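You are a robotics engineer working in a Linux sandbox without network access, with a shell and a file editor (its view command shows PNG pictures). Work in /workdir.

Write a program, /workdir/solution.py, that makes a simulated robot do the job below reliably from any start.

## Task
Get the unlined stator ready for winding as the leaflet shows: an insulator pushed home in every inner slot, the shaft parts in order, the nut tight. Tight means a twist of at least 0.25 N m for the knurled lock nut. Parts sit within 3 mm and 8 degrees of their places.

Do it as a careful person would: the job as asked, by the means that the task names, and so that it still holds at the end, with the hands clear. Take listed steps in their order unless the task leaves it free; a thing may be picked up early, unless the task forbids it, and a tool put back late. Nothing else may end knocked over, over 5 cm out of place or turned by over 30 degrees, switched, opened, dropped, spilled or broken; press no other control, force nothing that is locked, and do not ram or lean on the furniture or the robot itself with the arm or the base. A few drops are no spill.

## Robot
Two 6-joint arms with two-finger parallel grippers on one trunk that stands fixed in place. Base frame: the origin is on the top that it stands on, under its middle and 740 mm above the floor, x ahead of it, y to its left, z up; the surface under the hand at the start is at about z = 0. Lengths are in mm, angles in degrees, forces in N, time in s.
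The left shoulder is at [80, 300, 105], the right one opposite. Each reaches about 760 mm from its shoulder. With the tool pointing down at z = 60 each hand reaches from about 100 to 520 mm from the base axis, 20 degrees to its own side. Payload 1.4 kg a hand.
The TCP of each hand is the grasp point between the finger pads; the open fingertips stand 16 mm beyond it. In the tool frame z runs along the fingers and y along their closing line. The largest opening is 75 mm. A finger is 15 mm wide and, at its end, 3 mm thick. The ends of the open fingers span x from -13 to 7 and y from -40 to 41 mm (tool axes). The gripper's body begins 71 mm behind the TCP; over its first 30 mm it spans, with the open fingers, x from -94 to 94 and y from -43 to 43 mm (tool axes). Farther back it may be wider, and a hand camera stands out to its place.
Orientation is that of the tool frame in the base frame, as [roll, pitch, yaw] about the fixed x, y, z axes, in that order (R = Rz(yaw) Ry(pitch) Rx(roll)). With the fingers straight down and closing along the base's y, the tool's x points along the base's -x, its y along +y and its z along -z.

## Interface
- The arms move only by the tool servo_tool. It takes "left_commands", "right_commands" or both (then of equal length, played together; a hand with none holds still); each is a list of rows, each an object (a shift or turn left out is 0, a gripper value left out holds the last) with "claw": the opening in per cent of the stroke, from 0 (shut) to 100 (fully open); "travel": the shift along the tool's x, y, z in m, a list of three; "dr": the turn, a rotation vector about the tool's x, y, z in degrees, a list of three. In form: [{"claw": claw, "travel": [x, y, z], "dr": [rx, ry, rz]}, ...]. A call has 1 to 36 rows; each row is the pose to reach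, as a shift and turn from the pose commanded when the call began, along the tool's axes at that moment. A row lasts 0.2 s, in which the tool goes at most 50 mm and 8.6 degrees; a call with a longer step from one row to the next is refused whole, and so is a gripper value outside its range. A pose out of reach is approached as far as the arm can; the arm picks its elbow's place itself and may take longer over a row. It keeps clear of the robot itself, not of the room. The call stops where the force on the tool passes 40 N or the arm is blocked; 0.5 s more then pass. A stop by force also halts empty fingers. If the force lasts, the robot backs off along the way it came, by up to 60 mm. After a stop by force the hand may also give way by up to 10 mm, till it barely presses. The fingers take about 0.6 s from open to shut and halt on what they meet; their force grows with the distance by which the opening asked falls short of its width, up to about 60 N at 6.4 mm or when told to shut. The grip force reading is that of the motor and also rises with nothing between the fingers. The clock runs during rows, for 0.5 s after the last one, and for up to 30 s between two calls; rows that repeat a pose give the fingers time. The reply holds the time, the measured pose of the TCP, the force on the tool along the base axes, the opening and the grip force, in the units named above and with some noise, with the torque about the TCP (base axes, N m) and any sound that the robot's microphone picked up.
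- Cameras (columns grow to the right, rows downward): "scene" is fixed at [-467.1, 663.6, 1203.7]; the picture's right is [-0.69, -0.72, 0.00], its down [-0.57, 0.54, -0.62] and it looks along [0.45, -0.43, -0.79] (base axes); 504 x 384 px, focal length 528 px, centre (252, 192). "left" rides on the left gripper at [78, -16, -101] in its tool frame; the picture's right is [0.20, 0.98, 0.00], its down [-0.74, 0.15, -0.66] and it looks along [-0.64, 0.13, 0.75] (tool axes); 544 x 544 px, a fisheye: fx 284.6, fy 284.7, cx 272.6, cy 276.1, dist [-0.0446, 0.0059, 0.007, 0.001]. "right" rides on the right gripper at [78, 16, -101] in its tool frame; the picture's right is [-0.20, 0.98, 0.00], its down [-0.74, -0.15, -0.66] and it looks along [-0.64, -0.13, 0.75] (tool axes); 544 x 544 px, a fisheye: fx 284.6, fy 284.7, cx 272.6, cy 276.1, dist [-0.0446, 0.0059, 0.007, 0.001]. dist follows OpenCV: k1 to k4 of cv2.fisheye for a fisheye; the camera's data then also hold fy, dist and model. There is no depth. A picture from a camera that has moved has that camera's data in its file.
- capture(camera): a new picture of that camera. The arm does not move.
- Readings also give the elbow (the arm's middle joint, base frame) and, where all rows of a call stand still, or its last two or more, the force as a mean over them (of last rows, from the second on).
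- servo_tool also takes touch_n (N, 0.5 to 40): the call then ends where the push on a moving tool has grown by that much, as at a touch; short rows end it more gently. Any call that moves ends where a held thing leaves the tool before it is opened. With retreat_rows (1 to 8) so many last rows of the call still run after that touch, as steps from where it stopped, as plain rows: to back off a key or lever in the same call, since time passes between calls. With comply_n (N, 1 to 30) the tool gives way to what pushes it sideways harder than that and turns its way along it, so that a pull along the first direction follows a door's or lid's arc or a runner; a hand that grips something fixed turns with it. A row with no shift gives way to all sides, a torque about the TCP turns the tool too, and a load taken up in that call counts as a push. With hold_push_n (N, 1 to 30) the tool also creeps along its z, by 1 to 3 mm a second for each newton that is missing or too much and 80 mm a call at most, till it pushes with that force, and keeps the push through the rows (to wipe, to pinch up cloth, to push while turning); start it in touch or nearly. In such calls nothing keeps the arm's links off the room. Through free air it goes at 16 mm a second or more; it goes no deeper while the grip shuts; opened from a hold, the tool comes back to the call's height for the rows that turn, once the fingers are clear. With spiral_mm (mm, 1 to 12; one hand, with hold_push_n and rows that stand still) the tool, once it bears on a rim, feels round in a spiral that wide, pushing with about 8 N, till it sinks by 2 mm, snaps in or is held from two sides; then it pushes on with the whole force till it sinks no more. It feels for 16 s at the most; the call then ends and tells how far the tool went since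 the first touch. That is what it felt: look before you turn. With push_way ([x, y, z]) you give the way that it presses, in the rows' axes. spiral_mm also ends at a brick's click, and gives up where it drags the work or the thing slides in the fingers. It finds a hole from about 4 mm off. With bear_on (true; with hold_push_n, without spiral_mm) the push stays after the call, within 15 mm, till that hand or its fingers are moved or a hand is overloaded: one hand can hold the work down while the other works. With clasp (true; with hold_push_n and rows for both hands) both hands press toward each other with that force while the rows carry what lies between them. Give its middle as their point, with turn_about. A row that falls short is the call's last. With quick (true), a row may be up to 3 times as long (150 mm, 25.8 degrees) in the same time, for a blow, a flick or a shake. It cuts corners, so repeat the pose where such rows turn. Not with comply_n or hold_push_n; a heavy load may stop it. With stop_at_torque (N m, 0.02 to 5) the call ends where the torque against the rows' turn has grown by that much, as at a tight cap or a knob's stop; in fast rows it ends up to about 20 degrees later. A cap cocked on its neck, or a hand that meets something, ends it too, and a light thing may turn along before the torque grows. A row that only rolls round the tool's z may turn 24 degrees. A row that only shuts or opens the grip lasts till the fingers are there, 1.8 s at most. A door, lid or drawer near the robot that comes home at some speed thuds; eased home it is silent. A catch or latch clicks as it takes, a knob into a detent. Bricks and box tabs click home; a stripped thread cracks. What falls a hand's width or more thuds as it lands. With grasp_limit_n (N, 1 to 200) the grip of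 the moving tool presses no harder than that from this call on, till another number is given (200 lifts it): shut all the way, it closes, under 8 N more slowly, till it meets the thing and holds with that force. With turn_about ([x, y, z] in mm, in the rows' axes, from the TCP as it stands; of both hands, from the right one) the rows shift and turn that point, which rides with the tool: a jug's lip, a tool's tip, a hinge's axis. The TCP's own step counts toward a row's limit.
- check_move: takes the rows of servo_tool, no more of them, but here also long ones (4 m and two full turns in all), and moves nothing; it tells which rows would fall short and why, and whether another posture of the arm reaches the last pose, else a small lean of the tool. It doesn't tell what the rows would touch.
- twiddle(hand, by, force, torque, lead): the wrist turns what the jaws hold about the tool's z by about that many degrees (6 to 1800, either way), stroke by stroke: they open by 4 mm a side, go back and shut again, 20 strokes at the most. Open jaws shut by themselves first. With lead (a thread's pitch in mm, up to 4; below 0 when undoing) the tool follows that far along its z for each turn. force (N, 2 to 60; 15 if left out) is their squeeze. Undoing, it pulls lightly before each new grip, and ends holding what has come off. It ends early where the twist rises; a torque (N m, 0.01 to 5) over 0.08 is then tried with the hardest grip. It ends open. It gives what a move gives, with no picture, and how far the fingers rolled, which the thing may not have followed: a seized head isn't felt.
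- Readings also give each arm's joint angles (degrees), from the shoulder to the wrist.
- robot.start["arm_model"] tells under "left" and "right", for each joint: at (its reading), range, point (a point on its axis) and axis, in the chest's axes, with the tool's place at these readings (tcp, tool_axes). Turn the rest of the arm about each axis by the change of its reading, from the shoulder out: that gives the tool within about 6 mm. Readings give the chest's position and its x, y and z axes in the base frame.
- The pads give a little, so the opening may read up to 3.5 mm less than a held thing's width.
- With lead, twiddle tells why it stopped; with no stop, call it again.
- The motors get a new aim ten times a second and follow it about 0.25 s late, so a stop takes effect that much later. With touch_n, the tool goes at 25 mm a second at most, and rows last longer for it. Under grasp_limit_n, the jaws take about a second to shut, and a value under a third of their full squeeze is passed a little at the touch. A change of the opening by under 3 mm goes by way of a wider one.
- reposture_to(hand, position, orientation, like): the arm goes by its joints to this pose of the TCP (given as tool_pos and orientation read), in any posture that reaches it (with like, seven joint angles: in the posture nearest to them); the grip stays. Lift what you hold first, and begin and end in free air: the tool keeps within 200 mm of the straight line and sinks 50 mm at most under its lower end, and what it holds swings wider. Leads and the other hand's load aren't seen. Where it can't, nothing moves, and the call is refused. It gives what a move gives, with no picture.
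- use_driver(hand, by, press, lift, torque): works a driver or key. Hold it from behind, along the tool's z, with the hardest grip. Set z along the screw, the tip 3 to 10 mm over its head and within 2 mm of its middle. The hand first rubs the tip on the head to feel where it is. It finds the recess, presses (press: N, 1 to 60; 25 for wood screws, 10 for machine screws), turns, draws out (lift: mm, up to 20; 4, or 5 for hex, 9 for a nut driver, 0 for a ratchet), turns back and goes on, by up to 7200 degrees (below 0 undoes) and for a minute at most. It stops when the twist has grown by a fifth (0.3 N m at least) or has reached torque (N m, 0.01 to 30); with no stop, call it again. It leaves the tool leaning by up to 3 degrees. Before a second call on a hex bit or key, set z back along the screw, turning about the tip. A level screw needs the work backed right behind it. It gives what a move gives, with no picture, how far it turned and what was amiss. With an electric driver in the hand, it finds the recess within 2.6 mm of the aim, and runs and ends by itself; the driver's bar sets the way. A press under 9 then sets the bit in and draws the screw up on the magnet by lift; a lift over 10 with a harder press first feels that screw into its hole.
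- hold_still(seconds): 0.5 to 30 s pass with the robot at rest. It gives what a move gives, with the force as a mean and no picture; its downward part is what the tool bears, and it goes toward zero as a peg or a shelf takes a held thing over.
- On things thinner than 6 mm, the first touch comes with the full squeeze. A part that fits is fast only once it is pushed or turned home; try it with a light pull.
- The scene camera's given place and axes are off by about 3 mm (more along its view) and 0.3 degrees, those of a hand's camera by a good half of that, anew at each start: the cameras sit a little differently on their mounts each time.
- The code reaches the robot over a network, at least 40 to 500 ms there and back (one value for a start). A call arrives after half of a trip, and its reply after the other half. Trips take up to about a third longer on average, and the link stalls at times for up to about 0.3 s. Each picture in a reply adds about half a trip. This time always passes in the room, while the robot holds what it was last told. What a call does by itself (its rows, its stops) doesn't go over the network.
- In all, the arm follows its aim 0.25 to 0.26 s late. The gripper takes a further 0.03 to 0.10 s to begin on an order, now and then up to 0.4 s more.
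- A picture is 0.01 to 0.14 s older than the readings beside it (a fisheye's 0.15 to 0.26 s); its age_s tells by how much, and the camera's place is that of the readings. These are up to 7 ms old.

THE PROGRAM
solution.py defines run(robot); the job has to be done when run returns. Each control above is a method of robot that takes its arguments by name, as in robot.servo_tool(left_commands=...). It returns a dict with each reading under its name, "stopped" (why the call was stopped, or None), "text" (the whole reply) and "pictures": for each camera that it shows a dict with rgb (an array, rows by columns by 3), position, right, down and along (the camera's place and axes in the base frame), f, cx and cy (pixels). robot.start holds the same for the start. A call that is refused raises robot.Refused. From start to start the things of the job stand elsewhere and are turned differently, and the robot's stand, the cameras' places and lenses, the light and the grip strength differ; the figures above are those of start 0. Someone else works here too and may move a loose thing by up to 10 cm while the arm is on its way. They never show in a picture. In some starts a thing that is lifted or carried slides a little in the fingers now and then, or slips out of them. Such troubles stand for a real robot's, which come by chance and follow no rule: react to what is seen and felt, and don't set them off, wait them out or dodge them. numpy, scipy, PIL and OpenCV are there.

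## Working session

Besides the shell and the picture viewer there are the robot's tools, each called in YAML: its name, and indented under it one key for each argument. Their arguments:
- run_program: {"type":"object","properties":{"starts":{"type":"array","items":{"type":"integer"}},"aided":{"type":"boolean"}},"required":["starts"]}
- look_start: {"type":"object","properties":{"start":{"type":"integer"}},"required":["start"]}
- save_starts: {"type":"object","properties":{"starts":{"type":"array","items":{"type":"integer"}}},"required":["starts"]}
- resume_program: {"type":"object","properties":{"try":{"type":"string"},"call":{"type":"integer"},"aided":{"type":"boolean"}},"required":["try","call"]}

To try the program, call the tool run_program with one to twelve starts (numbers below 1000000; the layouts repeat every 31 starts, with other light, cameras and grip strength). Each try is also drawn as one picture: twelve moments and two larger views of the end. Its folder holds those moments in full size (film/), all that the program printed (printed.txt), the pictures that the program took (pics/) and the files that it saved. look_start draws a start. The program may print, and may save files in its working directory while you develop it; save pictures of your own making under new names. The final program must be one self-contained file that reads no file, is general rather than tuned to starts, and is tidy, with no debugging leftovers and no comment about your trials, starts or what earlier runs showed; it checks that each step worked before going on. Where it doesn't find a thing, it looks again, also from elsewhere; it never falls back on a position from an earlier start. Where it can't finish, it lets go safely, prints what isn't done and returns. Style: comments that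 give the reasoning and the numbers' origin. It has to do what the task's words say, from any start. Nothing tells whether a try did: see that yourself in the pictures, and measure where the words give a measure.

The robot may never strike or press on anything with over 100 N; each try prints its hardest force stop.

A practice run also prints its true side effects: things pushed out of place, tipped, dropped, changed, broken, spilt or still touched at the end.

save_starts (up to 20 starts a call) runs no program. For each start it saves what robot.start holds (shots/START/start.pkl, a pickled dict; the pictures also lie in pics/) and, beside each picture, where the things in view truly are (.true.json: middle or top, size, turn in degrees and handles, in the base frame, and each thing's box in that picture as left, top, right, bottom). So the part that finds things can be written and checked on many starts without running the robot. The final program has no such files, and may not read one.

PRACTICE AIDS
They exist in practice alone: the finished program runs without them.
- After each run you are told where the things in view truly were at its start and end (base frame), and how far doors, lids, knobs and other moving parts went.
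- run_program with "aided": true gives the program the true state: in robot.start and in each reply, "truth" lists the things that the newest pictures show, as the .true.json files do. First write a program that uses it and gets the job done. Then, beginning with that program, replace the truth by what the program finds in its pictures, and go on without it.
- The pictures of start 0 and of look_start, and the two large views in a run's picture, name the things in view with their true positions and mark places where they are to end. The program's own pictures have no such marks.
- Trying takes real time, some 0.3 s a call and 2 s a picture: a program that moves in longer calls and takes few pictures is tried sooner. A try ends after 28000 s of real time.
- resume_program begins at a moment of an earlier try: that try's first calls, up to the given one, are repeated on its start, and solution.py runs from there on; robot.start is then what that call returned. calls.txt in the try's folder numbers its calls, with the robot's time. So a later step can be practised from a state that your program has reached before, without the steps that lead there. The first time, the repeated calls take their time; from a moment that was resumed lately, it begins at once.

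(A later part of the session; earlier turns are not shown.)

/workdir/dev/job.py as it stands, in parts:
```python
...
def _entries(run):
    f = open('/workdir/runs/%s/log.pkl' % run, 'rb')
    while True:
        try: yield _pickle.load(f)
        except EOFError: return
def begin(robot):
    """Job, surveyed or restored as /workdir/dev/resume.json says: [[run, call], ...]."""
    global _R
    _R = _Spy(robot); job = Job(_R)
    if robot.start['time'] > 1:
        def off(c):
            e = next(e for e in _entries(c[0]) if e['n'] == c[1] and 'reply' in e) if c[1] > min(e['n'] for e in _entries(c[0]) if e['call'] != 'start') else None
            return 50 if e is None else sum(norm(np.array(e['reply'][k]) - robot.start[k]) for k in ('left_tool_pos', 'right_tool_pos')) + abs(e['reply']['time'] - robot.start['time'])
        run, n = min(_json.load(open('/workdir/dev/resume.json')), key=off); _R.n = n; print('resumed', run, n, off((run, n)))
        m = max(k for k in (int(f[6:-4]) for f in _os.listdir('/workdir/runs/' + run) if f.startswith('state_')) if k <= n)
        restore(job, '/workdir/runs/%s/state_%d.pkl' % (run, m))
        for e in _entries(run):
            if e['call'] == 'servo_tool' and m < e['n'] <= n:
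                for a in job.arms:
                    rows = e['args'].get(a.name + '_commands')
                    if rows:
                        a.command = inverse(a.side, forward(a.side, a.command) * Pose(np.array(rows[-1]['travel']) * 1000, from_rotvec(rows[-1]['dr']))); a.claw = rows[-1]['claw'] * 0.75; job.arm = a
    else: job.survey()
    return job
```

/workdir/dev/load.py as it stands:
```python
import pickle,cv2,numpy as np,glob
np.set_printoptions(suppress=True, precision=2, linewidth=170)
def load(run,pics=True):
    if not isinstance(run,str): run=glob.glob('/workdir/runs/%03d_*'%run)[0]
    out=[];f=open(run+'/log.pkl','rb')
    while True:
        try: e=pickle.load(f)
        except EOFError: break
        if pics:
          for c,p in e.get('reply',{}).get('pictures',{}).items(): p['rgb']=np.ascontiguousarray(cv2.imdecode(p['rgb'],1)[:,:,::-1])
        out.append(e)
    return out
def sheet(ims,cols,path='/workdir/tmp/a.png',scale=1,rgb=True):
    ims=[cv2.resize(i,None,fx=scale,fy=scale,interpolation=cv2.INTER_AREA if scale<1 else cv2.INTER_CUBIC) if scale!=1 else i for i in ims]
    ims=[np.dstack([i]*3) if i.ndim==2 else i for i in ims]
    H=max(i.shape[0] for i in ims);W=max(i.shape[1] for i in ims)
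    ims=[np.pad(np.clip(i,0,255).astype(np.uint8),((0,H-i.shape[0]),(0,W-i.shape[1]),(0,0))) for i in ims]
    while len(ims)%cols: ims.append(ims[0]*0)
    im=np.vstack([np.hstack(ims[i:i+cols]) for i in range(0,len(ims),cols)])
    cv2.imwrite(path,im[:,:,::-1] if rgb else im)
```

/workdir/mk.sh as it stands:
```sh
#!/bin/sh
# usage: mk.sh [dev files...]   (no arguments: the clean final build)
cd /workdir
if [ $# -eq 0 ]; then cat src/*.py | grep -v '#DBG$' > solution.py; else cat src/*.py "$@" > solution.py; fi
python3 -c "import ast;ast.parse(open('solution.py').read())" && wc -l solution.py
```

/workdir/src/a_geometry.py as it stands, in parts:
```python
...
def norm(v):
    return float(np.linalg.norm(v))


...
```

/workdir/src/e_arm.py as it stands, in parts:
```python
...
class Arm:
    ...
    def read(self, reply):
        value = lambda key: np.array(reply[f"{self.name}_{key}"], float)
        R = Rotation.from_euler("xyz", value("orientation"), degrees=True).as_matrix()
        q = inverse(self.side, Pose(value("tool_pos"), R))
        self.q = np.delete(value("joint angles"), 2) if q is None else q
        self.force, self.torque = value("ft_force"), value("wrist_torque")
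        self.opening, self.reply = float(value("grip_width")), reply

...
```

```bash
cd /workdir && cat src/b_shapes.py src/c_vision.py
```

```text
# ------------------------------------------------------------------ shapes
# Sizes were measured in hand-camera pictures, against the arms' own travel.

SLOTS = 14
SLOT_STEP = 360.0 / SLOTS
CORE_RADIUS, CORE_BOTTOM, CORE_TOP = 76.0, 58.0, 78.5
EYELET_CIRCLE, EYELET_RADIUS, EYELET_Z = 65.6, 5.3, 79.8     # the white liners of the outer slots
SLOT_CIRCLE = 50.1                     # the middle of each inner slot's wide end
SHAFT_RADIUS, SHAFT_TOP = 7.5, 164.0
EYELETS = polar(EYELET_CIRCLE, np.arange(SLOTS) * SLOT_STEP) + EYELET_Z * UP


def circle(radius):
    return polar(radius, np.arange(0, 360, 10.0))


def teardrop(radius):
    """An insulator's outline round the middle of its wide end; the narrow end lies toward -x."""
    flank = 90 + TAPER
    return np.r_[polar(radius, np.linspace(-flank, flank, 15)),
                 polar(radius - 3.1, np.linspace(flank, 360 - flank, 9)) - [TEARDROP_LENGTH, 0, 0]]


def resting_axes(down):
    """The axes of a part that rests with this direction of its own frame down."""
    down = np.array(down) / norm(down)
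    axis = np.cross(UP, down)
    return from_rotvec((axis / norm(axis) if norm(axis) else np.array([1, 0, 0]))
                       * math.degrees(math.acos(-down[2])))


class Shape:
    """A kind of part. Its frame has the origin in its foot and z along its bore.

    tint weighs the logs of red, green and blue so that the part is lighter than all that lies
    round it, by about contrast; downs are the directions on which it can rest.
    """

    def __init__(self, name, layers, bore, tint, contrast, downs, period=0.0):
        self.name, self.bore, self.tint, self.contrast, self.period = name, bore, tint, contrast, period
        self.solids = [np.r_[outline + low * UP, outline + high * UP] for outline, low, high in layers]
        self.corners = np.concatenate(self.solids)
        self.middle = (self.corners.min(0) + self.corners.max(0)) / 2
        self.height, self.radius = self.corners[:, 2].max(), self.corners[:, 0].max()
        self.rests = [resting_axes(down) for down in downs]

    def resting(self, R, middle, floor):
        """The pose with these axes that has its middle over that point and lies on the floor."""
        p = middle - R @ self.middle
        return Pose([p[0], p[1], floor - (self.corners @ R[2]).min()], R)


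def ring(name, diameter, height, bore, tint, contrast, period=0.0):
    return Shape(name, [(circle(diameter / 2), 0, height)], circle(bore / 2), tint, contrast,
                 [(0, 0, -1), (1, 0, 0)], period)


TEARDROP_LENGTH, TAPER = 11.9, 15.0    # between the middles of the two round ends; a flank's slant
BODY_LENGTH = 21.5                     # what goes into the slot; the cuff stays above the core
WHITE = (0.5, -2.0, 2.5)
# Lying, an insulator rests on its cuff and its foot, so 3.7 degrees off level.
INSULATOR = Shape("insulator", [(teardrop(7.4), BODY_LENGTH, 32.0), (teardrop(6.0), 0.8, BODY_LENGTH)],
                  teardrop(4.8), WHITE, 0.5,
                  [(0, 0, -1), (-0.26, 0.97, -0.065), (-0.26, -0.97, -0.065), (1, 0, -0.065), (0, 0, 1)], 360.0)
GUARD = ring("red hub guard", 52, 12, 19.5, (1, -1, 0), 0.9)
SPACER = ring("brass spacer", 24.5, 34, 15.5, (0.6, 0.4, -1), 0.7)
PLATE = ring("green index plate", 53, 10, 15.5, (-0.3, 1.6, -0.8), 0.6, SLOT_STEP)
COLLAR = ring("black collar", 30, 20, 15.5, (0.8, -1.8, 0), 1.0)
NUT = ring("lock nut", 36, 14, 15.0, (1.0, -1.2, 1.2), 0.5)
SHAFT_PARTS = [GUARD, SPACER, PLATE, COLLAR, NUT]      # in the leaflet's order
WEIGHTS = {INSULATOR: 0.0, GUARD: 0.25, SPACER: 0.75, PLATE: 1.0, COLLAR: 0.6, NUT: 0.7}   # N, from the wrist's sag


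class Solids:
    """Some convex bodies, each given by its corners."""

    def __init__(self, bodies):
        faces = [np.unique(ConvexHull(body).equations.round(5), axis=0) for body in bodies]
        self.corners, self.faces = np.concatenate(bodies), np.concatenate(faces)
        self.firsts = np.cumsum([0] + [len(f) for f in faces[:-1]])

    def outside(self, points):
        return points @ self.faces[:, :3].T + self.faces[:, 3]

    def gap(self, points):
        """How far the nearest of these points is from the bodies, or a little less."""
        return float(np.maximum.reduceat(self.outside(points), self.firsts, 1).min()) if len(points) else 99.0

    def hide(self, eye, points, margin):
        """Which points lie behind one of the bodies, grown by margin, as seen from eye."""
        near, far = self.outside(eye) - margin, self.outside(points) - margin
        cross = near / (near - far + 1e-9)
        enter = np.maximum.reduceat(np.where(far < near, cross, 0), self.firsts, 1)
        leave = np.minimum.reduceat(np.where(far >= near, cross, 1), self.firsts, 1)
        return (enter < np.minimum(leave, 1)).any(1)


def block(xs, ys, zs):
    return np.array(list(itertools.product(xs, ys, zs)), float)


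def finger_bodies(opening):
    """The fingers in the tool frame: flat wedges, 3 mm thick at the tip and 25 mm at the root."""
    profile = [(4, 16), (10, -65), (-97, -65), (-97, -53), (-9, 16)]
    finger = np.array([(x, opening / 2 + thick * (3 + 0.28 * (16 - z)), z) for x, z in profile for thick in (0, 1)])
    return [finger, finger * [1, -1, 1], block((-100, 10), (-43, 43), (-65, -101))]


@functools.cache
def fingers(opening):
    return Solids(finger_bodies(opening))


@functools.cache
def hand(side, opening):
    """The whole hand in the tool frame: fingers and palm, wrist, camera and its stalk."""
    wrist = np.array([[x - 44, y, z] for x, y, _ in polar(36.0, np.arange(0, 360, 45.0)) for z in (-100, -200)])
    return Solids(finger_bodies(opening) + [wrist, block((68, 110), (-31 * side, -side), (-97, -139)),
                                            block((-20, 72), (-31 * side, 15 * side), (-108, -139))])


# ------------------------------------------------------------------ vision

class View:
    """A hand-camera picture, with the best estimate of where the camera stood."""

    def __init__(self, picture, arm, stance):
        self.rgb, self.arm, self.stance, self.opening = picture["rgb"], arm, stance, arm.opening
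        self.focal = np.array([picture["f"], picture["fy"]])
        self.centre = np.array([picture["cx"], picture["cy"]])
        self.lens = picture["dist"]
        self.pose = stance.camera(arm.model)
        self.eyelets = None            # (indices, pixels) once the stator is found in it

    def bend(self, t):
        k, s = self.lens, t * t
        return 1 + s * (k[0] + s * (k[1] + s * (k[2] + s * k[3])))

    def pixels(self, points, pose=None):
        X = (pose or self.pose).into(points)
        r = np.hypot(X[..., 0], X[..., 1]) + 1e-9
        t = np.minimum(np.arctan2(r, X[..., 2]), 1.5)
        return X[..., :2] * (t * self.bend(t) / r)[..., None] * self.focal + self.centre

    def rays(self, pixels):
        x = (np.asarray(pixels, float) - self.centre) / self.focal
        t = d = np.linalg.norm(x, axis=-1) + 1e-9
        for _ in range(6):
            t = d / self.bend(t)
        return np.concatenate([x * (np.sin(t) / d)[..., None], np.cos(t)[..., None]], -1) @ self.pose.R.T

    def ground(self, pixels, z):
        """Where these pixels' rays meet the level z."""
        d = self.rays(pixels)
        return self.pose.p + d * ((z - self.pose.p[2]) / np.minimum(d[..., 2], -1e-3))[..., None]

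    def shows(self, points, margin=2.5):
        """Which points lie in the picture and are not hidden by the hand."""
        points, seat = np.asarray(points, float), self.arm.model.seat
        uv = self.pixels(points)
        in_tool = seat.out(self.pose.into(points.reshape(-1, 3)))
        hidden = fingers(round(self.opening)).hide(seat.p, in_tool, margin).reshape(points.shape[:-1])
        # The lens lights a circle of 300 px; the wrist fills the picture below row 400.
        return (np.linalg.norm(uv - self.centre, axis=-1) < 294) & (abs(uv - [272, 201]) < [269, 199]).all(-1) & ~hidden

    def sample(self, image, points):
        uv = self.pixels(points).astype(np.float32)
        flat = uv.reshape(-1, uv.shape[-2], 2) if uv.ndim > 1 else uv.reshape(1, 1, 2)
        return cv2.remap(image, flat, None, cv2.INTER_LINEAR).reshape(uv.shape[:-1] + image.shape[2:])

    def patch(self, image, middle, half, step):
        """The level square round middle, as if seen from straight above (x across, y down)."""
        return self.sample(image, middle + grid(half, step))

    def whiteness(self):
        """Log of the weakest colour: high only on white things, and free of the exposure."""
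        return np.log(self.rgb.min(2).astype(np.float32) + 20)


def grid(half, step):
    a = np.arange(-round(half / step), round(half / step) + 1) * step
    x, y = np.meshgrid(a, a)
    return np.stack([x, y, 0 * x], -1)


def summit(score):
    """The best score and its offset in cells from the middle; no offset if it is on the border."""
    i, j = np.unravel_index(score.argmax(), score.shape)
    if not (0 < i < score.shape[0] - 1 and 0 < j < score.shape[1] - 1):
        return float(score[i, j]), None
    return float(score[i, j]), np.array([j + vertex(*score[i, j - 1:j + 2]) - (score.shape[1] - 1) / 2,
                                         i + vertex(*score[i - 1:i + 2, j]) - (score.shape[0] - 1) / 2, 0])


def vertex(a, b, c):
    """Place of the top of the parabola through three evenly spaced values."""
    return 0.5 * (c - a) / (2 * b - a - c + 1e-9)


def correlate(image, template, mask):
    """Normalised correlation under a mask, damped where the picture is nearly flat."""
    mask = (mask / mask.sum()).astype(np.float32)
    template = template - (template * mask).sum()
    kernel = (template * mask / math.sqrt((template ** 2 * mask).sum())).astype(np.float32)
    image = image - np.float32(image.mean())
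    mean = cv2.matchTemplate(image, mask, cv2.TM_CCORR)
    spread = cv2.matchTemplate(image * image, mask, cv2.TM_CCORR) - mean ** 2
    return cv2.matchTemplate(image, kernel, cv2.TM_CCORR) / np.sqrt(np.maximum(spread, 0) + 0.05 ** 2)


def eyelet_score(image, step):
    r = np.linalg.norm(grid(8.0, step), axis=-1)
    return correlate(image, np.exp(-0.5 * ((r - EYELET_RADIUS) / 0.9) ** 2), (r > 2.7) & (r <= 8.0))


def fit_camera(view, stator, indices, pixels):
    """Move the view's pose so that the eyelets fall on their pixels; gives each one's miss."""
    start, points = view.pose, stator.out(EYELETS[indices])
    fit = least_squares(lambda x: (view.pixels(points, start.nudged(x)) - pixels).ravel(),
                        np.zeros(6), loss="cauchy", f_scale=0.3)
    view.pose = start.nudged(fit.x)
    return np.linalg.norm(fit.fun.reshape(-1, 2), axis=1)


def lock_on_stator(view, stator, reaches=(5.0, 1.5)):
    """Fix the camera's pose from the eyelets, given a pose good to a few millimetres."""
    white, start, step = view.whiteness(), view.pose, 0.4
    for reach in reaches:
        indices, pixels = [], []
        for k, point in enumerate(stator.out(EYELETS)):
            score, offset = summit(eyelet_score(view.patch(white, point, 8.0 + reach, step), step))
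            if score > 0.55 and offset is not None:
                indices.append(k)
                pixels.append(view.pixels(point + offset * step))
        if len(indices) < 6:
            view.pose = start
            return False
        indices, pixels = np.array(indices), np.array(pixels)
        good = fit_camera(view, stator, indices, pixels) < 0.5
    if good.sum() < max(6, 0.65 * len(good)):
        view.pose = start
        return False
    view.eyelets = indices[good], pixels[good]
    fit_camera(view, stator, *view.eyelets)
    return True


def search_stator(view, near=None):
    """Find the circle of 14 eyelets with no good prior. Gives the stator's pose as this view has it.

    If near is given, that pose is kept and the view's pose is fitted to it instead.
    """
    step, half = 1.25, 250.0 if near is None else 150.0
    middle = view.ground([272, 130], EYELET_Z) if near is None else near.p + EYELET_Z * UP
    score = eyelet_score(view.patch(view.whiteness(), middle, half, step), step)
    rows, cols = np.nonzero((score > 0.55) & (score >= cv2.dilate(score, np.ones((9, 9)))))
    if len(rows) < 8:
        return None
    spots = middle[0] + 1j * middle[1] + (cols + 1j * rows - (len(score) - 1) / 2 * (1 + 1j)) * step
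    centres = (middle + grid(half - 60, 4.0)).reshape(-1, 3) @ [1, 1j, 0]
    d = (spots[None] - centres[:, None]).astype(np.complex64)
    votes = (np.exp(-((abs(d) - EYELET_CIRCLE) / 9) ** 2 + 1j * SLOTS * np.angle(d))).sum(1)
    best = abs(votes).argmax()
    if abs(votes[best]) < 4.5:
        return None
    yaw = math.degrees(np.angle(votes[best])) / SLOTS
    if near is not None:
        yaw = heading(near.R[:, 0]) + wrap(yaw - heading(near.R[:, 0]), SLOT_STEP)
    stator = Pose([centres[best].real, centres[best].imag, 0], rot_z(yaw))
    # An arm that is not yet calibrated sees the circle as an ellipse, so match it affinely.
    model, guess = np.c_[EYELETS[:, :2], np.ones(SLOTS)], stator.out(EYELETS) @ [1, 1j, 0]
    for reach in (10, 7, 4):
        gaps = abs(guess[:, None] - spots[None])
        indices = np.nonzero(gaps.min(1) < reach)[0]
        if len(indices) < 8:
            return None
        found = spots[gaps.argmin(1)[indices]]
        guess = model @ np.linalg.lstsq(model[indices], found, rcond=None)[0]
    pixels = view.pixels(np.c_[found.real, found.imag, np.full(len(found), EYELET_Z)])
    start = view.pose
    if near is not None:
        view.pose, stator = near * stator.inv() * view.pose, near
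    fit_camera(view, stator, indices, pixels)
    if lock_on_stator(view, stator, (3.0, 1.5)) and len(view.eyelets[0]) >= 8 \
            and view.pose.apart(start)[1] < 12:
        return stator
    view.pose, view.eyelets = start, None
    return None
```

```bash
cd /workdir && cat src/d_parts.py src/f_calibrate.py
```

```text
# ------------------------------------------------------- parts in pictures

def trace(view, pose, corners, count):
    """Points spread evenly round a convex body's outline, their outward normals in the picture,
    and a test for pixels that the body covers."""
    uv = view.pixels(pose.out(corners))
    loop = cv2.convexHull(uv.astype(np.float32), returnPoints=False)[:, 0]
    after = np.roll(loop, -1)
    sides = uv[after] - uv[loop]
    lengths = np.linalg.norm(sides, axis=1) + 1e-9
    along = (np.arange(count) + 0.5) / count * lengths.sum()
    k = np.searchsorted(np.cumsum(lengths), along)
    share = 1 - (np.cumsum(lengths)[k] - along) / lengths[k]
    normals = sides[:, ::-1] * [1, -1] / lengths[:, None]

    def covers(pixels):
        return ((pixels[:, None] - uv[loop]) * normals).sum(2).max(1) < 0.3

    return corners[loop[k]] + share[:, None] * (corners[after[k]] - corners[loop[k]]), normals[k], covers


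def outline(view, shape, pose):
    """The edges that a part shows in a view: points in its frame, and their normals in the picture."""
    traces, edges = [trace(view, pose, solid, 48) for solid in shape.solids], []
    for own in traces:
        shown = np.ones(48, bool)
        for other in traces:
            if other is not own:
                shown &= ~other[2](view.pixels(pose.out(own[0])))
        edges.append((own[0][shown], own[1][shown]))
    sight = pose.into(view.pose.p) - shape.middle
    if abs(sight[2]) > 0.35 * norm(sight):
        end = (shape.height if sight[2] > 0 else 0) * UP
        bore, normals, _ = trace(view, pose, shape.bore + end, 20 if shape is INSULATOR else 32)
        edges.append((bore, -normals))
        if shape is not INSULATOR:
            edges.append(trace(view, pose, circle(shape.radius) + end, 32)[:2])
    return [np.concatenate(column) for column in zip(*edges)]


def open_outline(view, shape, pose, least=0.5):
    """The outline without what the hand or the picture's edge hides; None if too little is left."""
    points, normals = outline(view, shape, pose)
    shown = view.shows(pose.out(points))
    return (points[shown], normals[shown]) if shown.mean() > least else None


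def slopes(image, blur):
    image = cv2.GaussianBlur(image, (0, 0), blur)
    return cv2.Sobel(image, -1, 1, 0) / 8, cv2.Sobel(image, -1, 0, 1) / 8


class Edges:
    """The edges in the piece of a picture round a point. A clear one counts for nearly 1.

    An insulator is whiter than all round it, so its edges have a known sign. The rings are shiny
    or dark, and any change of colour counts for them: their edge directions are kept as doubled angles.
    """

    def __init__(self, view, shape, point, blur, reach=20.0):
        scale = 1.25 * view.focal[0] / norm(point - view.pose.p)
        half = min(260, int(scale * (norm(np.ptp(shape.corners, axis=0)) / 2 + reach)) + 6)
        middle = np.clip(np.round(view.pixels(point)), 0, 543)
        piece = np.log(cv2.getRectSubPix(view.rgb, (2 * half + 1,) * 2, tuple(middle)) + np.float32(12))
        self.corner, self.signed = middle - half, shape is INSULATOR
        knee = 0.1 / math.hypot(blur, 1.0)
        if self.signed:
            x, y = slopes(piece @ np.float32(shape.tint), blur)
            self.field = -np.dstack([x, y]) / np.sqrt(x * x + y * y + knee ** 2)[..., None]
        else:
            x, y = slopes(piece @ np.float32([[0.4, 1.2, -0.7], [0.4, -1.2, -0.7], [0.2, 0, 1.4]]), blur)
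            power = (x * x + y * y).sum(2) + 1e-9
            self.field = (np.dstack([(x * x - y * y).sum(2), 2 * (x * y).sum(2)])
                          / np.sqrt(power * (power + knee ** 2))[..., None])

    def score(self, pixels, normals):
        """The mean match of each row of outline pixels."""
        field = cv2.remap(self.field, (pixels - self.corner).astype(np.float32), None, cv2.INTER_LINEAR)
        x, y = normals.T
        if not self.signed:
            x, y = x * x - y * y, 2 * x * y
        match = field[..., 0] * x + field[..., 1] * y
        return np.where(match > 0, match * np.sqrt(abs(match)), 0.3 * match).mean(1)


def refine(view, shape, pose, ways, pivot, steps=(1.5, 0.8, 0.8, 0.4, 0.4, 0.2, 0.1), cost=0.0, least=0.5):
    """Slide and turn a pose along these ways (rows of shift and turn about the pivot) to fit best.

    Each unit gone along a way takes cost times its square off the match.
    """
    def moved(x):
        return Pose(pivot).nudged(x @ ways) * Pose(-pivot) * pose

    edges, gone = Edges(view, shape, pose.out(shape.middle), 0.8), np.zeros(len(ways))
    tries = np.array(list(itertools.product((0, -1, 1), repeat=len(ways))))
    for number, step in enumerate(steps):
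        if number % 3 == 0:
            shown = open_outline(view, shape, moved(gone), least)
            if shown is None:
                return 0.0, pose
            origin, base = gone, view.pixels(moved(gone).out(shown[0]))
            drifts = np.array([view.pixels(moved(gone + e).out(shown[0])) - base for e in np.eye(len(ways))])
        options = gone + step * tries
        scores = edges.score(base + np.tensordot(options - origin, drifts, 1), shown[1])
        best = (scores - cost * (options ** 2).sum(1)).argmax()
        gone = options[best]
    return float(scores[best]), moved(gone)


def settle_on_floor(view, shape, pose):
    """Refine the place and the turn of a part that rests on something level."""
    ways = np.array([[1, 0, 0, 0, 0, 0], [0, 1, 0, 0, 0, 0], [0, 0, 0, 0, 0, 4.0]])
    is_round = shape is not INSULATOR and pose.R[2, 2] > 0.9
    return refine(view, shape, pose, ways[:2] if is_round else ways, pose.out(shape.middle))


def best_match(view, shape, poses, reach):
    """Try these poses, each shifted level by up to reach. Gives the best one's match and pose."""
    edges, found = Edges(view, shape, poses[0].out(shape.middle), 1.2, reach + 8), []
    shifts = grid(reach, min(1.5, max(1.0, reach / 7))).reshape(-1, 3)
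    for pose in poses:
        shown = open_outline(view, shape, pose)
        if shown is not None:
            middle = pose.out(shape.middle)
            slides = view.pixels(middle + shifts) - view.pixels(middle)
            scores = edges.score(view.pixels(pose.out(shown[0]))[None] + slides[:, None], shown[1])
            found.append((scores.max(), pose.moved(shifts[scores.argmax()])))
    found.sort(key=lambda f: -f[0])
    return max([settle_on_floor(view, shape, pose) for score, pose in found[:4] if score > 0.8 * found[0][0]],
               key=lambda f: f[0], default=(0.0, poses[0]))


def rest_poses(view, shape, pixel, floor, rests):
    """The ways in which a part whose middle shows at this pixel may rest on that floor."""
    poses = []
    for R in rests:
        height = shape.resting(R, shape.middle, floor).out(shape.middle)[2]
        span = 360 if shape is INSULATOR else 180 if R[2, 2] < 0.9 else 1
        poses += [shape.resting(rot_z(yaw) @ R, view.ground(pixel, height), floor) for yaw in range(0, span, 15)]
    return poses


def notch_turn(view, pose):
    """How far the plate's notches are turned from where this pose has them, and how clearly they show."""
    angles = np.arange(0, 360, SLOT_STEP / 8)
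    points = pose.out(polar(np.array([[24.5], [25.5], [26.5]]), angles) + PLATE.height * UP)
    shade = -np.log(view.sample(view.rgb, points) + np.float32(12)) @ np.float32(PLATE.tint)
    teeth = (shade.mean(0) * np.exp(1j * np.radians(SLOTS * angles))).reshape(SLOTS, 8).mean(1)
    teeth = teeth[view.shows(points).all(0).reshape(SLOTS, 8).all(1)]
    if len(teeth) < 3:
        return 0.0, 0.0
    votes = (teeth / (abs(teeth) + 0.02)).mean()
    return math.degrees(np.angle(votes)) / SLOTS, abs(votes)


# ------------------------------------------------------------- calibration

def stator_frame(x):
    return Pose([x[0], x[1], 0.0], rot_z(x[2]))


def pose_miss(a, b):
    return np.r_[a.p - b.p, to_rotvec(a.R @ b.R.T)]


class Sighting:
    """A view's camera pose in the stator's frame, and how far that is to be trusted."""

    def __init__(self, view, stator):
        self.arm, self.stance, self.pose = view.arm, view.stance, stator.inv() * view.pose
        points = stator.out(EYELETS[view.eyelets[0]])
        slope = np.array([(view.pixels(points, view.pose.nudged(0.01 * e)) - view.pixels(points)).ravel()
                          for e in np.eye(6)]).T / 0.01
        # An eyelet is found to about 0.12 px, and a joint is where its model says to 0.08 degrees.
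        _, joints, axes = chain(self.stance.side, self.stance.q)
        wobble = 0.08 * np.c_[np.radians(np.cross(axes, view.pose.p - joints)), axes]
        spread = 0.12 ** 2 * np.linalg.inv(slope.T @ slope) + wobble.T @ wobble \
            + np.diag([0.2, 0.2, 0.2, 0.03, 0.03, 0.03]) ** 2
        self.weight = np.linalg.inv(np.linalg.cholesky(spread))


def calibrate(arms, stator, sightings):
    """Fit the arms' reading errors and the stator's place to all that the cameras saw."""
    def unpack(x):
        errors = USUAL_ERROR + ERROR_SPREAD * x[3:].reshape(len(arms), -1)
        return stator_frame(x), {arm: ArmModel(arm.side, e) for arm, e in zip(arms, errors)}

    def misses(x):
        frame, models = unpack(x)
        return np.concatenate([x[3:]] + [s.weight @ pose_miss(s.stance.camera(models[s.arm]), frame * s.pose)
                                         for s in sightings])

    x = np.concatenate([stator.p[:2], [heading(stator.R[:, 0])]]
                       + [(arm.model.errors - USUAL_ERROR) / ERROR_SPREAD for arm in arms])
    fit = least_squares(misses, x, loss="soft_l1", f_scale=2.0, ftol=1e-4)
    stator, models = unpack(fit.x)
    for arm in arms:
        arm.model = models[arm]
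    return stator
```

```bash
cd /workdir && cat src/g_scene.py dev/hooks.py dev/off.py dev/spy.py
```

```text
# ------------------------------------------------------------------- scene

RACK_LENGTH, RACK_WIDTH, RACK_TOP, PEG_TOP = 248.0, 42.0, 12.0, 31.0
PEGS = block(np.arange(-3, 4) * 34.0, (0,), (RACK_TOP,))
LIKELY, SURE = 0.47, 0.65              # matches of an outline: chance gives up to 0.45, a true part mostly 0.7
MAP_STEP = 4.0
MAP = np.stack(np.meshgrid(np.arange(-20, 640, MAP_STEP), np.arange(-640, 880, MAP_STEP), [0.0], indexing="ij"), -1)[:, :, 0]
STATOR_BODY = Solids([np.r_[polar(r, np.arange(0, 360, 22.5)) + low * UP, polar(r, np.arange(0, 360, 22.5)) + high * UP]
                      for r, low, high in ((CORE_RADIUS + 2, CORE_BOTTOM, EYELET_Z), (SHAFT_RADIUS, CORE_TOP, SHAFT_TOP))])


def cell(points):
    """The indices of the map's cells under these points."""
    index = np.clip(np.round((points - MAP[0, 0])[..., :2] / MAP_STEP), 0, np.array(MAP.shape[:2]) - 1).astype(int)
    return index[..., 0], index[..., 1]


def patches(mask, least):
    """The connected pieces of a mask on the map, without all that is under least cells wide."""
    mask = cv2.morphologyEx(mask.astype(np.uint8), cv2.MORPH_CLOSE, np.ones((3, 3)))
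    count, labels = cv2.connectedComponents(cv2.morphologyEx(mask, cv2.MORPH_OPEN, np.ones((least | 1,) * 2)))
    return [labels == k for k in range(1, count)]


def column(radius, low, high, step=5.0):
    """Points on the wall and the top of an upright cylinder."""
    def rim(r):
        return polar(r, np.linspace(0, 360, int(6.3 * r / step) + 2)[1:])

    return np.concatenate([rim(radius) + z * UP for z in np.linspace(low, high, int((high - low) / step) + 2)]
                          + [rim(r) + high * UP for r in np.arange(radius - step, 0, -step)])


@functools.cache
def skin(shape):
    """Points on a part's surface, in its own frame."""
    if shape is INSULATOR:
        return np.concatenate([teardrop(7.4 if z >= BODY_LENGTH else 6.0)[::2] + z * UP for z in (0, 7, 14, 22, 27, 32)])
    return column(shape.radius, 0, shape.height)


# The camera mast between the arms, and the arms' round feet.
ROBOT_POINTS = np.concatenate([column(52, 0, 70, 9), column(36, 70, 110, 9), column(24, 110, 330, 9)]
                              + [column(42, 0, 60, 9) + shoulder(side) * [1, 1, 0] for side in (1, -1)])


STATOR_POINTS = np.concatenate([column(CORE_RADIUS, CORE_BOTTOM, CORE_TOP, 6), EYELETS + 2 * UP,
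                                column(SHAFT_RADIUS, CORE_TOP, SHAFT_TOP, 4), column(72, 0, 16, 8)])
RACK_POINTS = block(np.linspace(-RACK_LENGTH, RACK_LENGTH, 50) / 2, np.linspace(-RACK_WIDTH, RACK_WIDTH, 9) / 2, (RACK_TOP,))
PEG_POINTS = (PEGS[:, None] + block((-3, 0, 3), (-6, 0, 6), (10, PEG_TOP - RACK_TOP))).reshape(-1, 3)


class Thing:
    """A loose part, as it was last seen."""

    def __init__(self, shape, pose, floor):
        self.shape, self.pose, self.floor = shape, pose, floor
        self.failures = 0

    @property
    def middle(self):
        return self.pose.out(self.shape.middle)

    @property
    def upright(self):
        return self.pose.R[2, 2] > 0.9


class Scene:
    """What is known of the bench and the things on it."""

    def __init__(self, stator):
        self.stator, self.things = stator, []
        self.lined = set()                 # the slots that have their insulator
        self.stack = []                    # the parts that are on the shaft
        self.clear = self.behind = np.zeros(MAP.shape[:2], bool)       # bare bench; behind a board's front
        self.racks, self.boards = [], np.zeros((0, 3))
        self.mirages = []                  # places that looked like a part, and held none

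    def slot(self, k):
        """The pose of an insulator whose foot is just at the mouth of slot k."""
        return self.stator * Pose([0, 0, 0], rot_z((k + 0.5) * SLOT_STEP)) * Pose([SLOT_CIRCLE, 0, CORE_TOP])

    def seat(self, shape):
        """The pose of a shaft part in its place."""
        return self.stator.moved((CORE_TOP + sum(s.height for s in SHAFT_PARTS[:SHAFT_PARTS.index(shape)])) * UP)

    def fixtures(self):
        """Points on all that stays where it is."""
        return np.concatenate([ROBOT_POINTS, self.boards, self.stator.out(STATOR_POINTS)]
                              + [rack.out(RACK_POINTS) for rack in self.racks]
                              + [self.seat(shape).out(skin(shape)) for shape in self.stack])

    def obstacles(self, without=None):
        """Points on all that a hand has to keep clear of, but for this thing and its peg."""
        pegs = np.concatenate([rack.out(PEG_POINTS) for rack in self.racks] + [np.zeros((0, 3))])
        if without is not None:
            pegs = pegs[np.linalg.norm((pegs - without.middle)[:, :2], axis=1) > 15]
        cuff = skin(INSULATOR)[skin(INSULATOR)[:, 2] > 30] - BODY_LENGTH * UP
        return np.concatenate([self.fixtures(), pegs] + [self.slot(k).out(cuff) for k in self.lined]
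                              + [t.pose.out(skin(t.shape)) for t in self.things if t is not without])

    def free_spots(self, without):
        """Bare places on the bench, well apart, where a part can be put down in between."""
        bare = self.clear.copy()
        for thing in [without] + self.things:
            near = np.linalg.norm(MAP[..., :2] - thing.middle[:2], axis=-1) < thing.shape.radius + 16
            bare[near] = thing is without and thing.floor == 0
        bare[cell(self.obstacles(without))] = False
        room = MAP_STEP * cv2.distanceTransform(np.pad(bare, 1).astype(np.uint8), cv2.DIST_L2, 5)[1:-1, 1:-1]
        left, right = (np.linalg.norm((MAP - shoulder(side))[..., :2], axis=-1) for side in (1, -1))
        # An arm has most freedom about 290 mm from its shoulder, and a short carry is better.
        worth = np.minimum(room, 90) - 0.04 * np.linalg.norm(MAP - self.stator.p, axis=-1)
        spots = []
        for reach, count in ((np.maximum(left, right), 3), (left, 4), (right, 4)):
            score = np.where((room > without.shape.radius + 18) & (abs(reach - 290) < 160), worth - 0.25 * abs(reach - 290), -np.inf)
            for _ in range(count):
                for spot in spots:
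                    score[np.linalg.norm(MAP - spot, axis=-1) < 60] = -np.inf
                if np.isfinite(score.max()):
                    spots.append(MAP[np.unravel_index(score.argmax(), score.shape)])
        return spots

    def in_sight(self, view, points):
        """Which points a view shows, steeply enough to be of use, with neither hand nor stator in between."""
        points = np.asarray(points, float)
        ray = view.pose.p - points
        hidden = STATOR_BODY.hide(self.stator.into(view.pose.p), self.stator.into(points.reshape(-1, 3)), 1.0)
        return view.shows(points, 4.0) & (np.linalg.norm(ray, axis=-1) < 1.9 * ray[..., 2]) & ~hidden.reshape(ray.shape[:-1])

    def overhead(self, view, level):
        """The view's log colours on the map's cells at that level, and which cells it shows."""
        cells = MAP + level * UP
        coarse = self.in_sight(view, cells[1::3, 1::3]).astype(np.float32)
        shown = cv2.resize(coarse, cells.shape[1::-1], interpolation=cv2.INTER_LINEAR) > 0.8
        return np.log(view.sample(cv2.GaussianBlur(view.rgb, (0, 0), 1.2), cells) + np.float32(12)), shown

    def map_bench(self, views):
        """Tell bare bench, racks and standing boards apart by the median colour of all views."""
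        x, y = MAP[..., 0], MAP[..., 1] - self.stator.p[1]
        mostly_bench = (abs(x - 250) < 160) & (abs(y) < 420) & (np.hypot(x - self.stator.p[0], y) > 110)
        layers = []
        for view in views:
            colour, shown = self.overhead(view, 8.0)
            if (shown & mostly_bench).sum() > 500:
                layers.append(np.where(shown[..., None], colour - np.median(colour[shown & mostly_bench], 0), np.inf))
        layers = np.sort(layers, 0)
        count = np.isfinite(layers[..., :1]).sum(0)
        seen = count[..., 0] > 0
        red, green, blue = np.moveaxis(np.where(count > 0, np.take_along_axis(layers, count[None] // 2 % len(layers), 0)[0], 0), -1, 0)
        greenness, warmth = cv2.blur(green - (red + blue) / 2, (2, 2)), red - blue
        self.clear = seen & (abs(greenness) < 0.045) & (abs(warmth) < 0.2) & (abs(green) < 0.45)

        # Insulators may hide a piece of a rack, so its full length is slid along what shows of it.
        self.racks, wood = [], np.clip(warmth, 0, 0.2) * (abs(greenness + 0.1) < 0.085)
        along = block(np.arange(-RACK_LENGTH / 2, RACK_LENGTH / 2 + 1, 2), (-14, 0, 14), (0,))
        for patch in sorted(patches((wood > 0.15) & (green > -0.4), 6), key=lambda patch: -patch.sum()):
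            middle, sides, turn = cv2.minAreaRect(MAP[patch][:, :2].astype(np.float32))
            if max(sides) > 80 and min(sides) < 70 and abs(middle[1] - self.stator.p[1]) < 560:
                piece = Pose([*middle, 0], rot_z(turn + 90 * (sides[1] > sides[0])))
                rack = max((piece * Pose([shift, 0, 0]) for shift in range(-90, 91, 2)),
                           key=lambda rack: wood[cell(rack.out(along))].sum())
                if wood[cell(rack.out(along))].mean() > 0.13 and all(norm(rack.p - r.p) > 100 for r in self.racks):
                    self.racks.append(rack)

        # The leaflet leans back by 25 degrees from its front edge and is 200 mm tall; take it as steeper.
        standing = sum(patches(seen & (greenness < -0.04) & (x > 350), 14), np.zeros(x.shape, np.uint8))
        self.behind = np.cumsum(standing, 0) > 0
        wider = cv2.dilate(standing, np.ones((1, 7)))
        fronts = [MAP[wider[:, j].argmax(), j] for j in np.nonzero(wider.any(0))[0][::2]]
        self.boards = (np.reshape(fronts, (-1, 1, 3)) + np.outer(np.arange(0, 216, 8.0), [0.33, 0, 1])).reshape(-1, 3)

    # ---- finding the loose parts

    def missing(self, shape):
        placed = len(self.lined) if shape is INSULATOR else int(shape in self.stack)
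        return (SLOTS if shape is INSULATOR else 1) - placed - sum(t.shape is shape for t in self.things)

    def floors_near(self, shape, point):
        """The levels on which a part seen near this point may rest."""
        floors = {0.0}
        if any((abs(rack.into(point)[:2]) < [RACK_LENGTH / 2 + 10, RACK_WIDTH / 2 + 10]).all() for rack in self.racks):
            floors.add(RACK_TOP)
        if shape is INSULATOR:
            floors |= {t.floor + t.shape.height for t in self.things
                       if t.shape.radius > 20 and norm((t.middle - point)[:2]) < t.shape.radius + 12}
        return floors

    def taken(self, shape, point):
        """Whether a part can't be here, as something known is."""
        for thing in self.things:
            reach = 14.0 if thing.shape is INSULATOR else thing.shape.radius + 4
            rides = shape is INSULATOR and thing.shape.radius > 20 and point[2] > thing.shape.height + 5
            if norm((thing.middle - point)[:2]) < reach and not rides:
                return True
        return norm((point - self.stator.p)[:2]) < 72 or any(kind is shape and norm((place - point)[:2]) < 12 for kind, place in self.mirages)

    def spots(self, shape, layers):
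        """Points where, in most of the views, something stands out as this part would; strongest first."""
        size, found = (7.0 if shape is INSULATOR else 0.6 * shape.radius) / MAP_STEP, []
        for level, pictures in layers.items():
            total, count = 0.0, 0.0
            for colour, shown in pictures:
                weight = shown.astype(np.float32)
                tint = colour @ np.float32(shape.tint) * weight
                near, wide = (cv2.GaussianBlur(tint, (0, 0), s) / (cv2.GaussianBlur(weight, (0, 0), s) + 1e-3)
                              for s in (0.8 * size, 2.5 * size))
                total, count = total + np.clip((near - wide) / shape.contrast, -0.3, 0.8) * weight, count + weight
            lift = total / (count + 0.3)
            peaks = (lift > 0.12) & (lift >= cv2.dilate(lift, np.ones((int(size) * 2 + 3,) * 2)))
            found += zip(lift[peaks], MAP[peaks] + level * UP)
        spots = []
        for _, point in sorted(found, key=lambda f: -f[0]):
            reach = [norm((point - shoulder(side))[:2]) for side in (1, -1)]
            if not self.behind[cell(point)] and 50 < min(reach) < 600 and norm(point[:2]) > 55 and abs(point[1] - self.stator.p[1]) < 620 \
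                    and all(norm((point - other)[:2]) > 12 for other in spots):
                spots.append(point)
        return spots

    def best_views(self, views, point, count):
        """The views that show the surroundings of this point largest and most steeply."""
        around = point + block((-12, 12), (-12, 12), (0,))
        views = [view for view in views if self.in_sight(view, around).all()]
        return sorted(views, key=lambda view: norm(view.pose.p - point) ** 2 / (view.pose.p - point)[2])[:count]

    def weigh(self, shape, pose, floor, views):
        """How well the best of these views bear out a part in this pose, and the part as they have it."""
        fits = sorted((best_match(view, shape, [pose], 2.5) for view in views), key=lambda f: -f[0])[:4]
        return np.mean([f[0] for f in fits]), Thing(shape, Pose(np.mean([f[1].p for f in fits], 0), fits[0][1].R), floor)

    def identify(self, shape, point, views):
        """The part that best explains what the views show near this point, and how well."""
        views, found = self.best_views(views, point, 6), [(0.0, None)]
        for floor, view in itertools.product(self.floors_near(shape, point), views[:2]):
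            match, pose = best_match(view, shape, rest_poses(view, shape, view.pixels(point), floor, shape.rests), 14)
            if match > 0.35:
                found.append(self.weigh(shape, pose, floor, views))
        return max(found, key=lambda f: f[0])

    def on_pegs(self, views):
        """In a row on a rack the insulators run together in a picture, so each peg is tried by itself."""
        found = []
        for rack in self.racks:
            for peg in rack.out(PEGS):
                near = self.best_views(views, peg + 16 * UP, 6)
                poses = [INSULATOR.resting(rack.R @ rot_z(turn), peg, RACK_TOP) for turn in (90, -90)]
                if near and not self.taken(INSULATOR, peg):
                    found += [self.weigh(INSULATOR, best_match(view, INSULATOR, [pose], 6)[1], RACK_TOP, near)
                              for view in near[:2] for pose in poses]
        return found

    def search(self, views):
        """Look in these views for the parts that are not accounted for."""
        layers = {level: [self.overhead(view, level) for view in views] for level in (10.0, 26.0)}
        for shape in SHAFT_PARTS + [INSULATOR]:
            wanted = self.missing(shape)
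            if wanted <= 0:
                continue
            found = self.on_pegs(views) if shape is INSULATOR else []
            self.admit(found, SURE)
            for point in self.spots(shape, layers)[:3 * wanted + 10]:
                if self.missing(shape) > 0 and not self.taken(shape, point):
                    found.append(self.identify(shape, point, views))
                    self.admit(found[-1:], SURE)
            self.admit(found, LIKELY)
            self.debug = getattr(self, 'debug', {}); self.debug[shape.name] = found  #DBG

    def confirm(self, thing, view):
        """Refine a thing's pose from a close view. Gives whether it is still there."""
        shape = thing.shape
        turns = [0] if shape is not INSULATOR and thing.upright else [0, -15, 15, -30, 30, 180, 165, 195]
        match, pose = best_match(view, shape, [shape.resting(rot_z(turn) @ thing.pose.R, thing.middle, thing.floor)
                                               for turn in turns], 6)
        log('match', match)  #DBG
        if match < LIKELY:
            return False
        if shape is PLATE and thing.upright:
            pose = pose * Pose([0, 0, 0], rot_z(notch_turn(view, pose)[0]))
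        thing.pose = pose
        return True

    def update(self, views):
        """Forget the things that these views show to be gone, and look for all that is missing."""
        for thing in list(self.things):
            near = self.best_views(views, thing.middle, 4)
            if len(near) >= 2 and self.weigh(thing.shape, thing.pose, thing.floor, near)[0] < 0.3:
                self.things.remove(thing)
        if views:
            self.search(views)

    def admit(self, found, least):
        for match, thing in sorted(found, key=lambda f: -f[0]):
            if match > least and self.missing(thing.shape) > 0 and not self.taken(thing.shape, thing.middle):
                thing.match = match  #DBG
                self.things.append(thing)




# ---- development only ----
import pickle as _pickle, time as _time
np.set_printoptions(suppress=True, precision=2, linewidth=170)
class _Spy:
    def __init__(s, robot):
        s._r = robot; s.start = robot.start; s.Refused = robot.Refused; s.log = []; s.n = 0; s.f = open('log.pkl', 'wb'); s.tag = ''
        s._dump(dict(call='start', n=0, reply=s._strip(robot.start)))
    def _strip(s, r):
        r = dict(r)
        if 'pictures' in r: r['pictures'] = {c: dict(p, rgb=cv2.imencode('.jpg', p['rgb'][:, :, ::-1], [cv2.IMWRITE_JPEG_QUALITY, 98, cv2.IMWRITE_JPEG_SAMPLING_FACTOR, cv2.IMWRITE_JPEG_SAMPLING_FACTOR_444])[1]) for c, p in r['pictures'].items()}
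        return r
    def _dump(s, e): _pickle.dump(e, s.f); s.f.flush()
    def note(s, **kw): s._dump(dict(call='note', n=s.n, **kw))
    def __getattr__(s, name):
        f = getattr(s._r, name)
        def g(**kw):
            t = _time.time(); r = f(**kw); s.n += 1; s.last = r
            s._dump(dict(call=name, n=s.n, args=kw, reply=s._strip(r), real=_time.time() - t, tag=s.tag))
            return r
        return g
import glob, time, sys, os
for f in sorted(glob.glob('/workdir/src/*.py')) + ['/workdir/dev/load.py']: exec(compile(open(f).read(), f, 'exec'))
class FakeRobot:
    class Refused(Exception): pass
def rebuild(run, cal=True):
    L = load(run); rb = FakeRobot(); rb.start = L[0]['reply']
    arms = [Arm(rb, 'left'), Arm(rb, 'right')]; by = {a.name: a for a in arms}
    views = []; truth = {}
    for i, e in enumerate(L):
        for t in e.get('reply', {}).get('truth', []): truth[(t['name'], tuple(t['centre']))] = t
        if e['call'] == 'note' and 'stance' in e:
            n, q, way = e['stance']; a = by[n]
            v = View(L[i - 1]['reply']['pictures'][n], a, Stance(a.side, q, way)); v.truth = L[i - 1]['reply'].get('truth'); views.append(v)
    f = run + '/cal2.pkl'
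    if not os.path.exists(f):
        stator = None; S = []
        for v in views:
            st = search_stator(v, stator)
            if st is not None: stator = st; S.append(Sighting(v, stator))
        stator = calibrate(arms, stator, S)
        pickle.dump(([a.model.errors for a in arms], stator.p, stator.R), open(f, 'wb'))
    E, p, R = pickle.load(open(f, 'rb'))
    for a, e in zip(arms, E): a.model = ArmModel(a.side, e)
    for v in views: v.pose = v.stance.camera(v.arm.model)
    return arms, Pose(p, R), views, list(truth.values())
RUNS = sorted(glob.glob('/workdir/runs/015_start*') + glob.glob('/workdir/runs/016_start*') + glob.glob('/workdir/runs/017_start*') + glob.glob('/workdir/runs/018_start*'), key=lambda r: int(r.split('start')[1]))
KIND = {'slot i': INSULATOR, 'red hu': GUARD, 'brass ': SPACER, 'green ': PLATE, 'black ': COLLAR, 'knurle': NUT}
def kind(t): return KIND.get(t['name'][:6]) if t['size'][2] < 50 else None
def overlay(v, shape, pose, half=40, k=3, color=(255, 0, 255), base=None):
    u = np.round(v.pixels(pose.out(shape.middle))) if base is None else base
    im = cv2.resize(cv2.getRectSubPix(v.rgb, (2 * half + 1,) * 2, tuple(map(float, np.clip(u, 0, 543)))), None, fx=k, fy=k, interpolation=cv2.INTER_CUBIC)
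    P, N = outline(v, shape, pose); ok = v.shows(pose.out(P))
    for p, o in zip((v.pixels(pose.out(P)) - u + half + 0.5) * k - 0.5, ok): cv2.circle(im, tuple(np.round(p).astype(int)), 1 if k > 2 else 0, color if o else (255, 255, 0), -1)
    return im
def put(im, s): cv2.putText(im, s, (2, 12), 0, 0.42, (255, 255, 0)); return im
def scene_of(run, stator):
    k, P, clear, racks, boards, behind = pickle.load(open(run + '/scene.pkl', 'rb'))
    sc = Scene(stator); sc.clear, sc.behind, sc.boards = clear, behind, boards; sc.racks = [Pose(*r) for r in racks]
    sc.things = [Thing((SHAFT_PARTS + [INSULATOR])[i], Pose(p, R), f) for i, (p, R, f) in zip(k, P)]
    return sc
def gname(shape, g):
    R = g.tool.R; return 'g%d(yaw %d lean %d)' % (grasps(shape).index(g), heading(-R[:, 0]), math.degrees(math.acos(-R[2, 2])))

_ALL = SHAFT_PARTS + [INSULATOR]
def log(*a): pass
def spy(*a): pass
class _A: pass
def notes(pattern, tag):
    """(run, n, view, shape, pose, truth) for each spy note."""
    for run in sorted(glob.glob('/workdir/runs/' + pattern)):
        L = load(run, pics=False); last = None
        for e in L:
            if e['call'] == 'capture': last = e
            if e['call'] == 'note' and e.get('tag') == tag and 'cam' in e:
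                a = _A(); a.name = e['arm']; a.side = 1 if a.name == 'left' else -1; a.model = ArmModel(a.side, e['errors']); a.opening = e['opening']
                p = dict(last['reply']['pictures'][a.name]); p['rgb'] = np.ascontiguousarray(cv2.imdecode(p['rgb'], 1)[:, :, ::-1])
                v = View(p, a, Stance(a.side, HOME, np.zeros(6))); v.pose = Pose(*e['cam']); shape = _ALL[e['shape']]; pose = Pose(*e['pose']); v.note = e
                c = pose.out(shape.middle); tr = [t for t in last['reply'].get('truth', []) if norm(t['centre'] - c) < 12]
                yield os.path.basename(run), e['n'], v, shape, pose, tr[0] if tr else None
import sys,glob,cv2,numpy as np
exec(open('/workdir/dev/load.py').read())
fs=[]
tag=sys.argv[1]
for r in sys.argv[2:]:
    r,*rng=r.split(':'); lo,hi=(int(rng[0]),int(rng[1])) if rng else (0,9999)
    for d in sorted(glob.glob('/workdir/runs/'+r)):
        fs+=[f for f in sorted(glob.glob(d+'/spy_*%s*.jpg'%(tag if tag!='all' else ''))) if lo<=int(f.split('spy_')[1][:4])<=hi]
print(len(fs)); sheet([cv2.imread(f) for f in fs[:28]],min(7,len(fs)),rgb=False,scale=0.8 if len(fs)>12 else 1)
```

```bash
cd /workdir && python3 - <<'E'
s=open('dev/job.py').read()
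old=s[s.index("        def off(c):"):s.index("        run, n = min(")]
new='''        def off(c):
            es = [e for e in _entries(c[0]) if e['n'] <= c[1] and 'left_tool_pos' in e.get('reply', {})]
            if not es: return 50
            e = es[-1]
            return sum(norm(np.array(e['reply'][k]) - robot.start[k]) for k in ('left_tool_pos', 'right_tool_pos')) + abs(e['reply']['time'] - robot.start['time'])
'''
open('dev/job.py','w').write(s.replace(old,new))
E
./mk.sh dev/hooks.py dev/job.py dev/r2.py; ls runs; ls runs/019_start0 | head -30; tail -30 runs/019_start0/printed.txt
```

```text
1924 solution.py
002_start1
004_start1
005_start1
006_start5
007_start1
008_start17
008_start2
008_start25
008_start9
009_start1
010_start1
011_start1
012_start1
013_start1
014_start1
015_start0
015_start1
015_start3
015_start4
015_start5
015_start6
015_start7
015_start8
016_start0
016_start5
017_start0
018_start0
019_start0
020_start0
calls.txt
film
film.png
log.pkl
pics
printed.txt
solution.py
spy_0201_pick.jpg
spy_0207_hand.jpg
spy_0216_nut.jpg
spy_0226_nut.jpg
spy_0235_nut.jpg
spy_0244_nut.jpg
spy_0253_nut.jpg
spy_0262_nut.jpg
spy_0271_nut.jpg
spy_0280_nut.jpg
spy_0289_nut.jpg
state_198.pkl
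    287 stroke 13 2184.0 back [-0.1 -2.5  1.4] end [ 1.4  1.1 -0.3] short 1.57 lag6 -1.78 [0.0, -0.06, 0.23] 34.0 []
    289 NUT 2184.0 True 0.74 [  0.1   0.7 154.8] plate (0.215332171129642, np.float64(0.4226101309196574)) [] [-144.0, 37.0]
Traceback (most recent call last):
  File "solution.py", line 1945, in run
    try: job.advance(NUT)
         ~~~~~~~~~~~^^^^^
  File "solution.py", line 1800, in advance
    self.thread()
    ~~~~~~~~~~~^^
  File "solution.py", line 1752, in thread
    return self.screw_on(top)
           ~~~~~~~~~~~~~^^^^^
  File "solution.py", line 1927, in screw_on
    arm.press([at(t) for t in turns], [-2 * UP] * len(turns), PINCH, 2); now = len(turns) - 1; total += turns[0] - turns[-1]
    ~~~~~~~~~^^^^^^^^^^^^^^^^^^^^^^^^^^^^^^^^^^^^^^^^^^^^^^^^^^^^^^^^^^
  File "solution.py", line 808, in press
    self.follow([angles + self.springs(angles, point)[:, :len(load)] @ load for angles, load in zip(path, loads)],
    ~~~~~~~~~~~^^^^^^^^^^^^^^^^^^^^^^^^^^^^^^^^^^^^^^^^^^^^^^^^^^^^^^^^^^^^^^^^^^^^^^^^^^^^^^^^^^^^^^^^^^^^^^^^^^^
  File "solution.py", line 748, in follow
    self.send(self.within_row_limits(commands) + commands[-1:] * rest, **options)
    ~~~~~~~~~^^^^^^^^^^^^^^^^^^^^^^^^^^^^^^^^^^^^^^^^^^^^^^^^^^^^^^^^^^^^^^^^^^^^
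  File "solution.py", line 734, in send
    raise Mishap(f"the {self.name} arm stopped: {trouble}")
<run_path>.Mishap: the left arm stopped: stopped in row 20 (left hand): the held thing left the tool; the commanded pose is now the measured one
```

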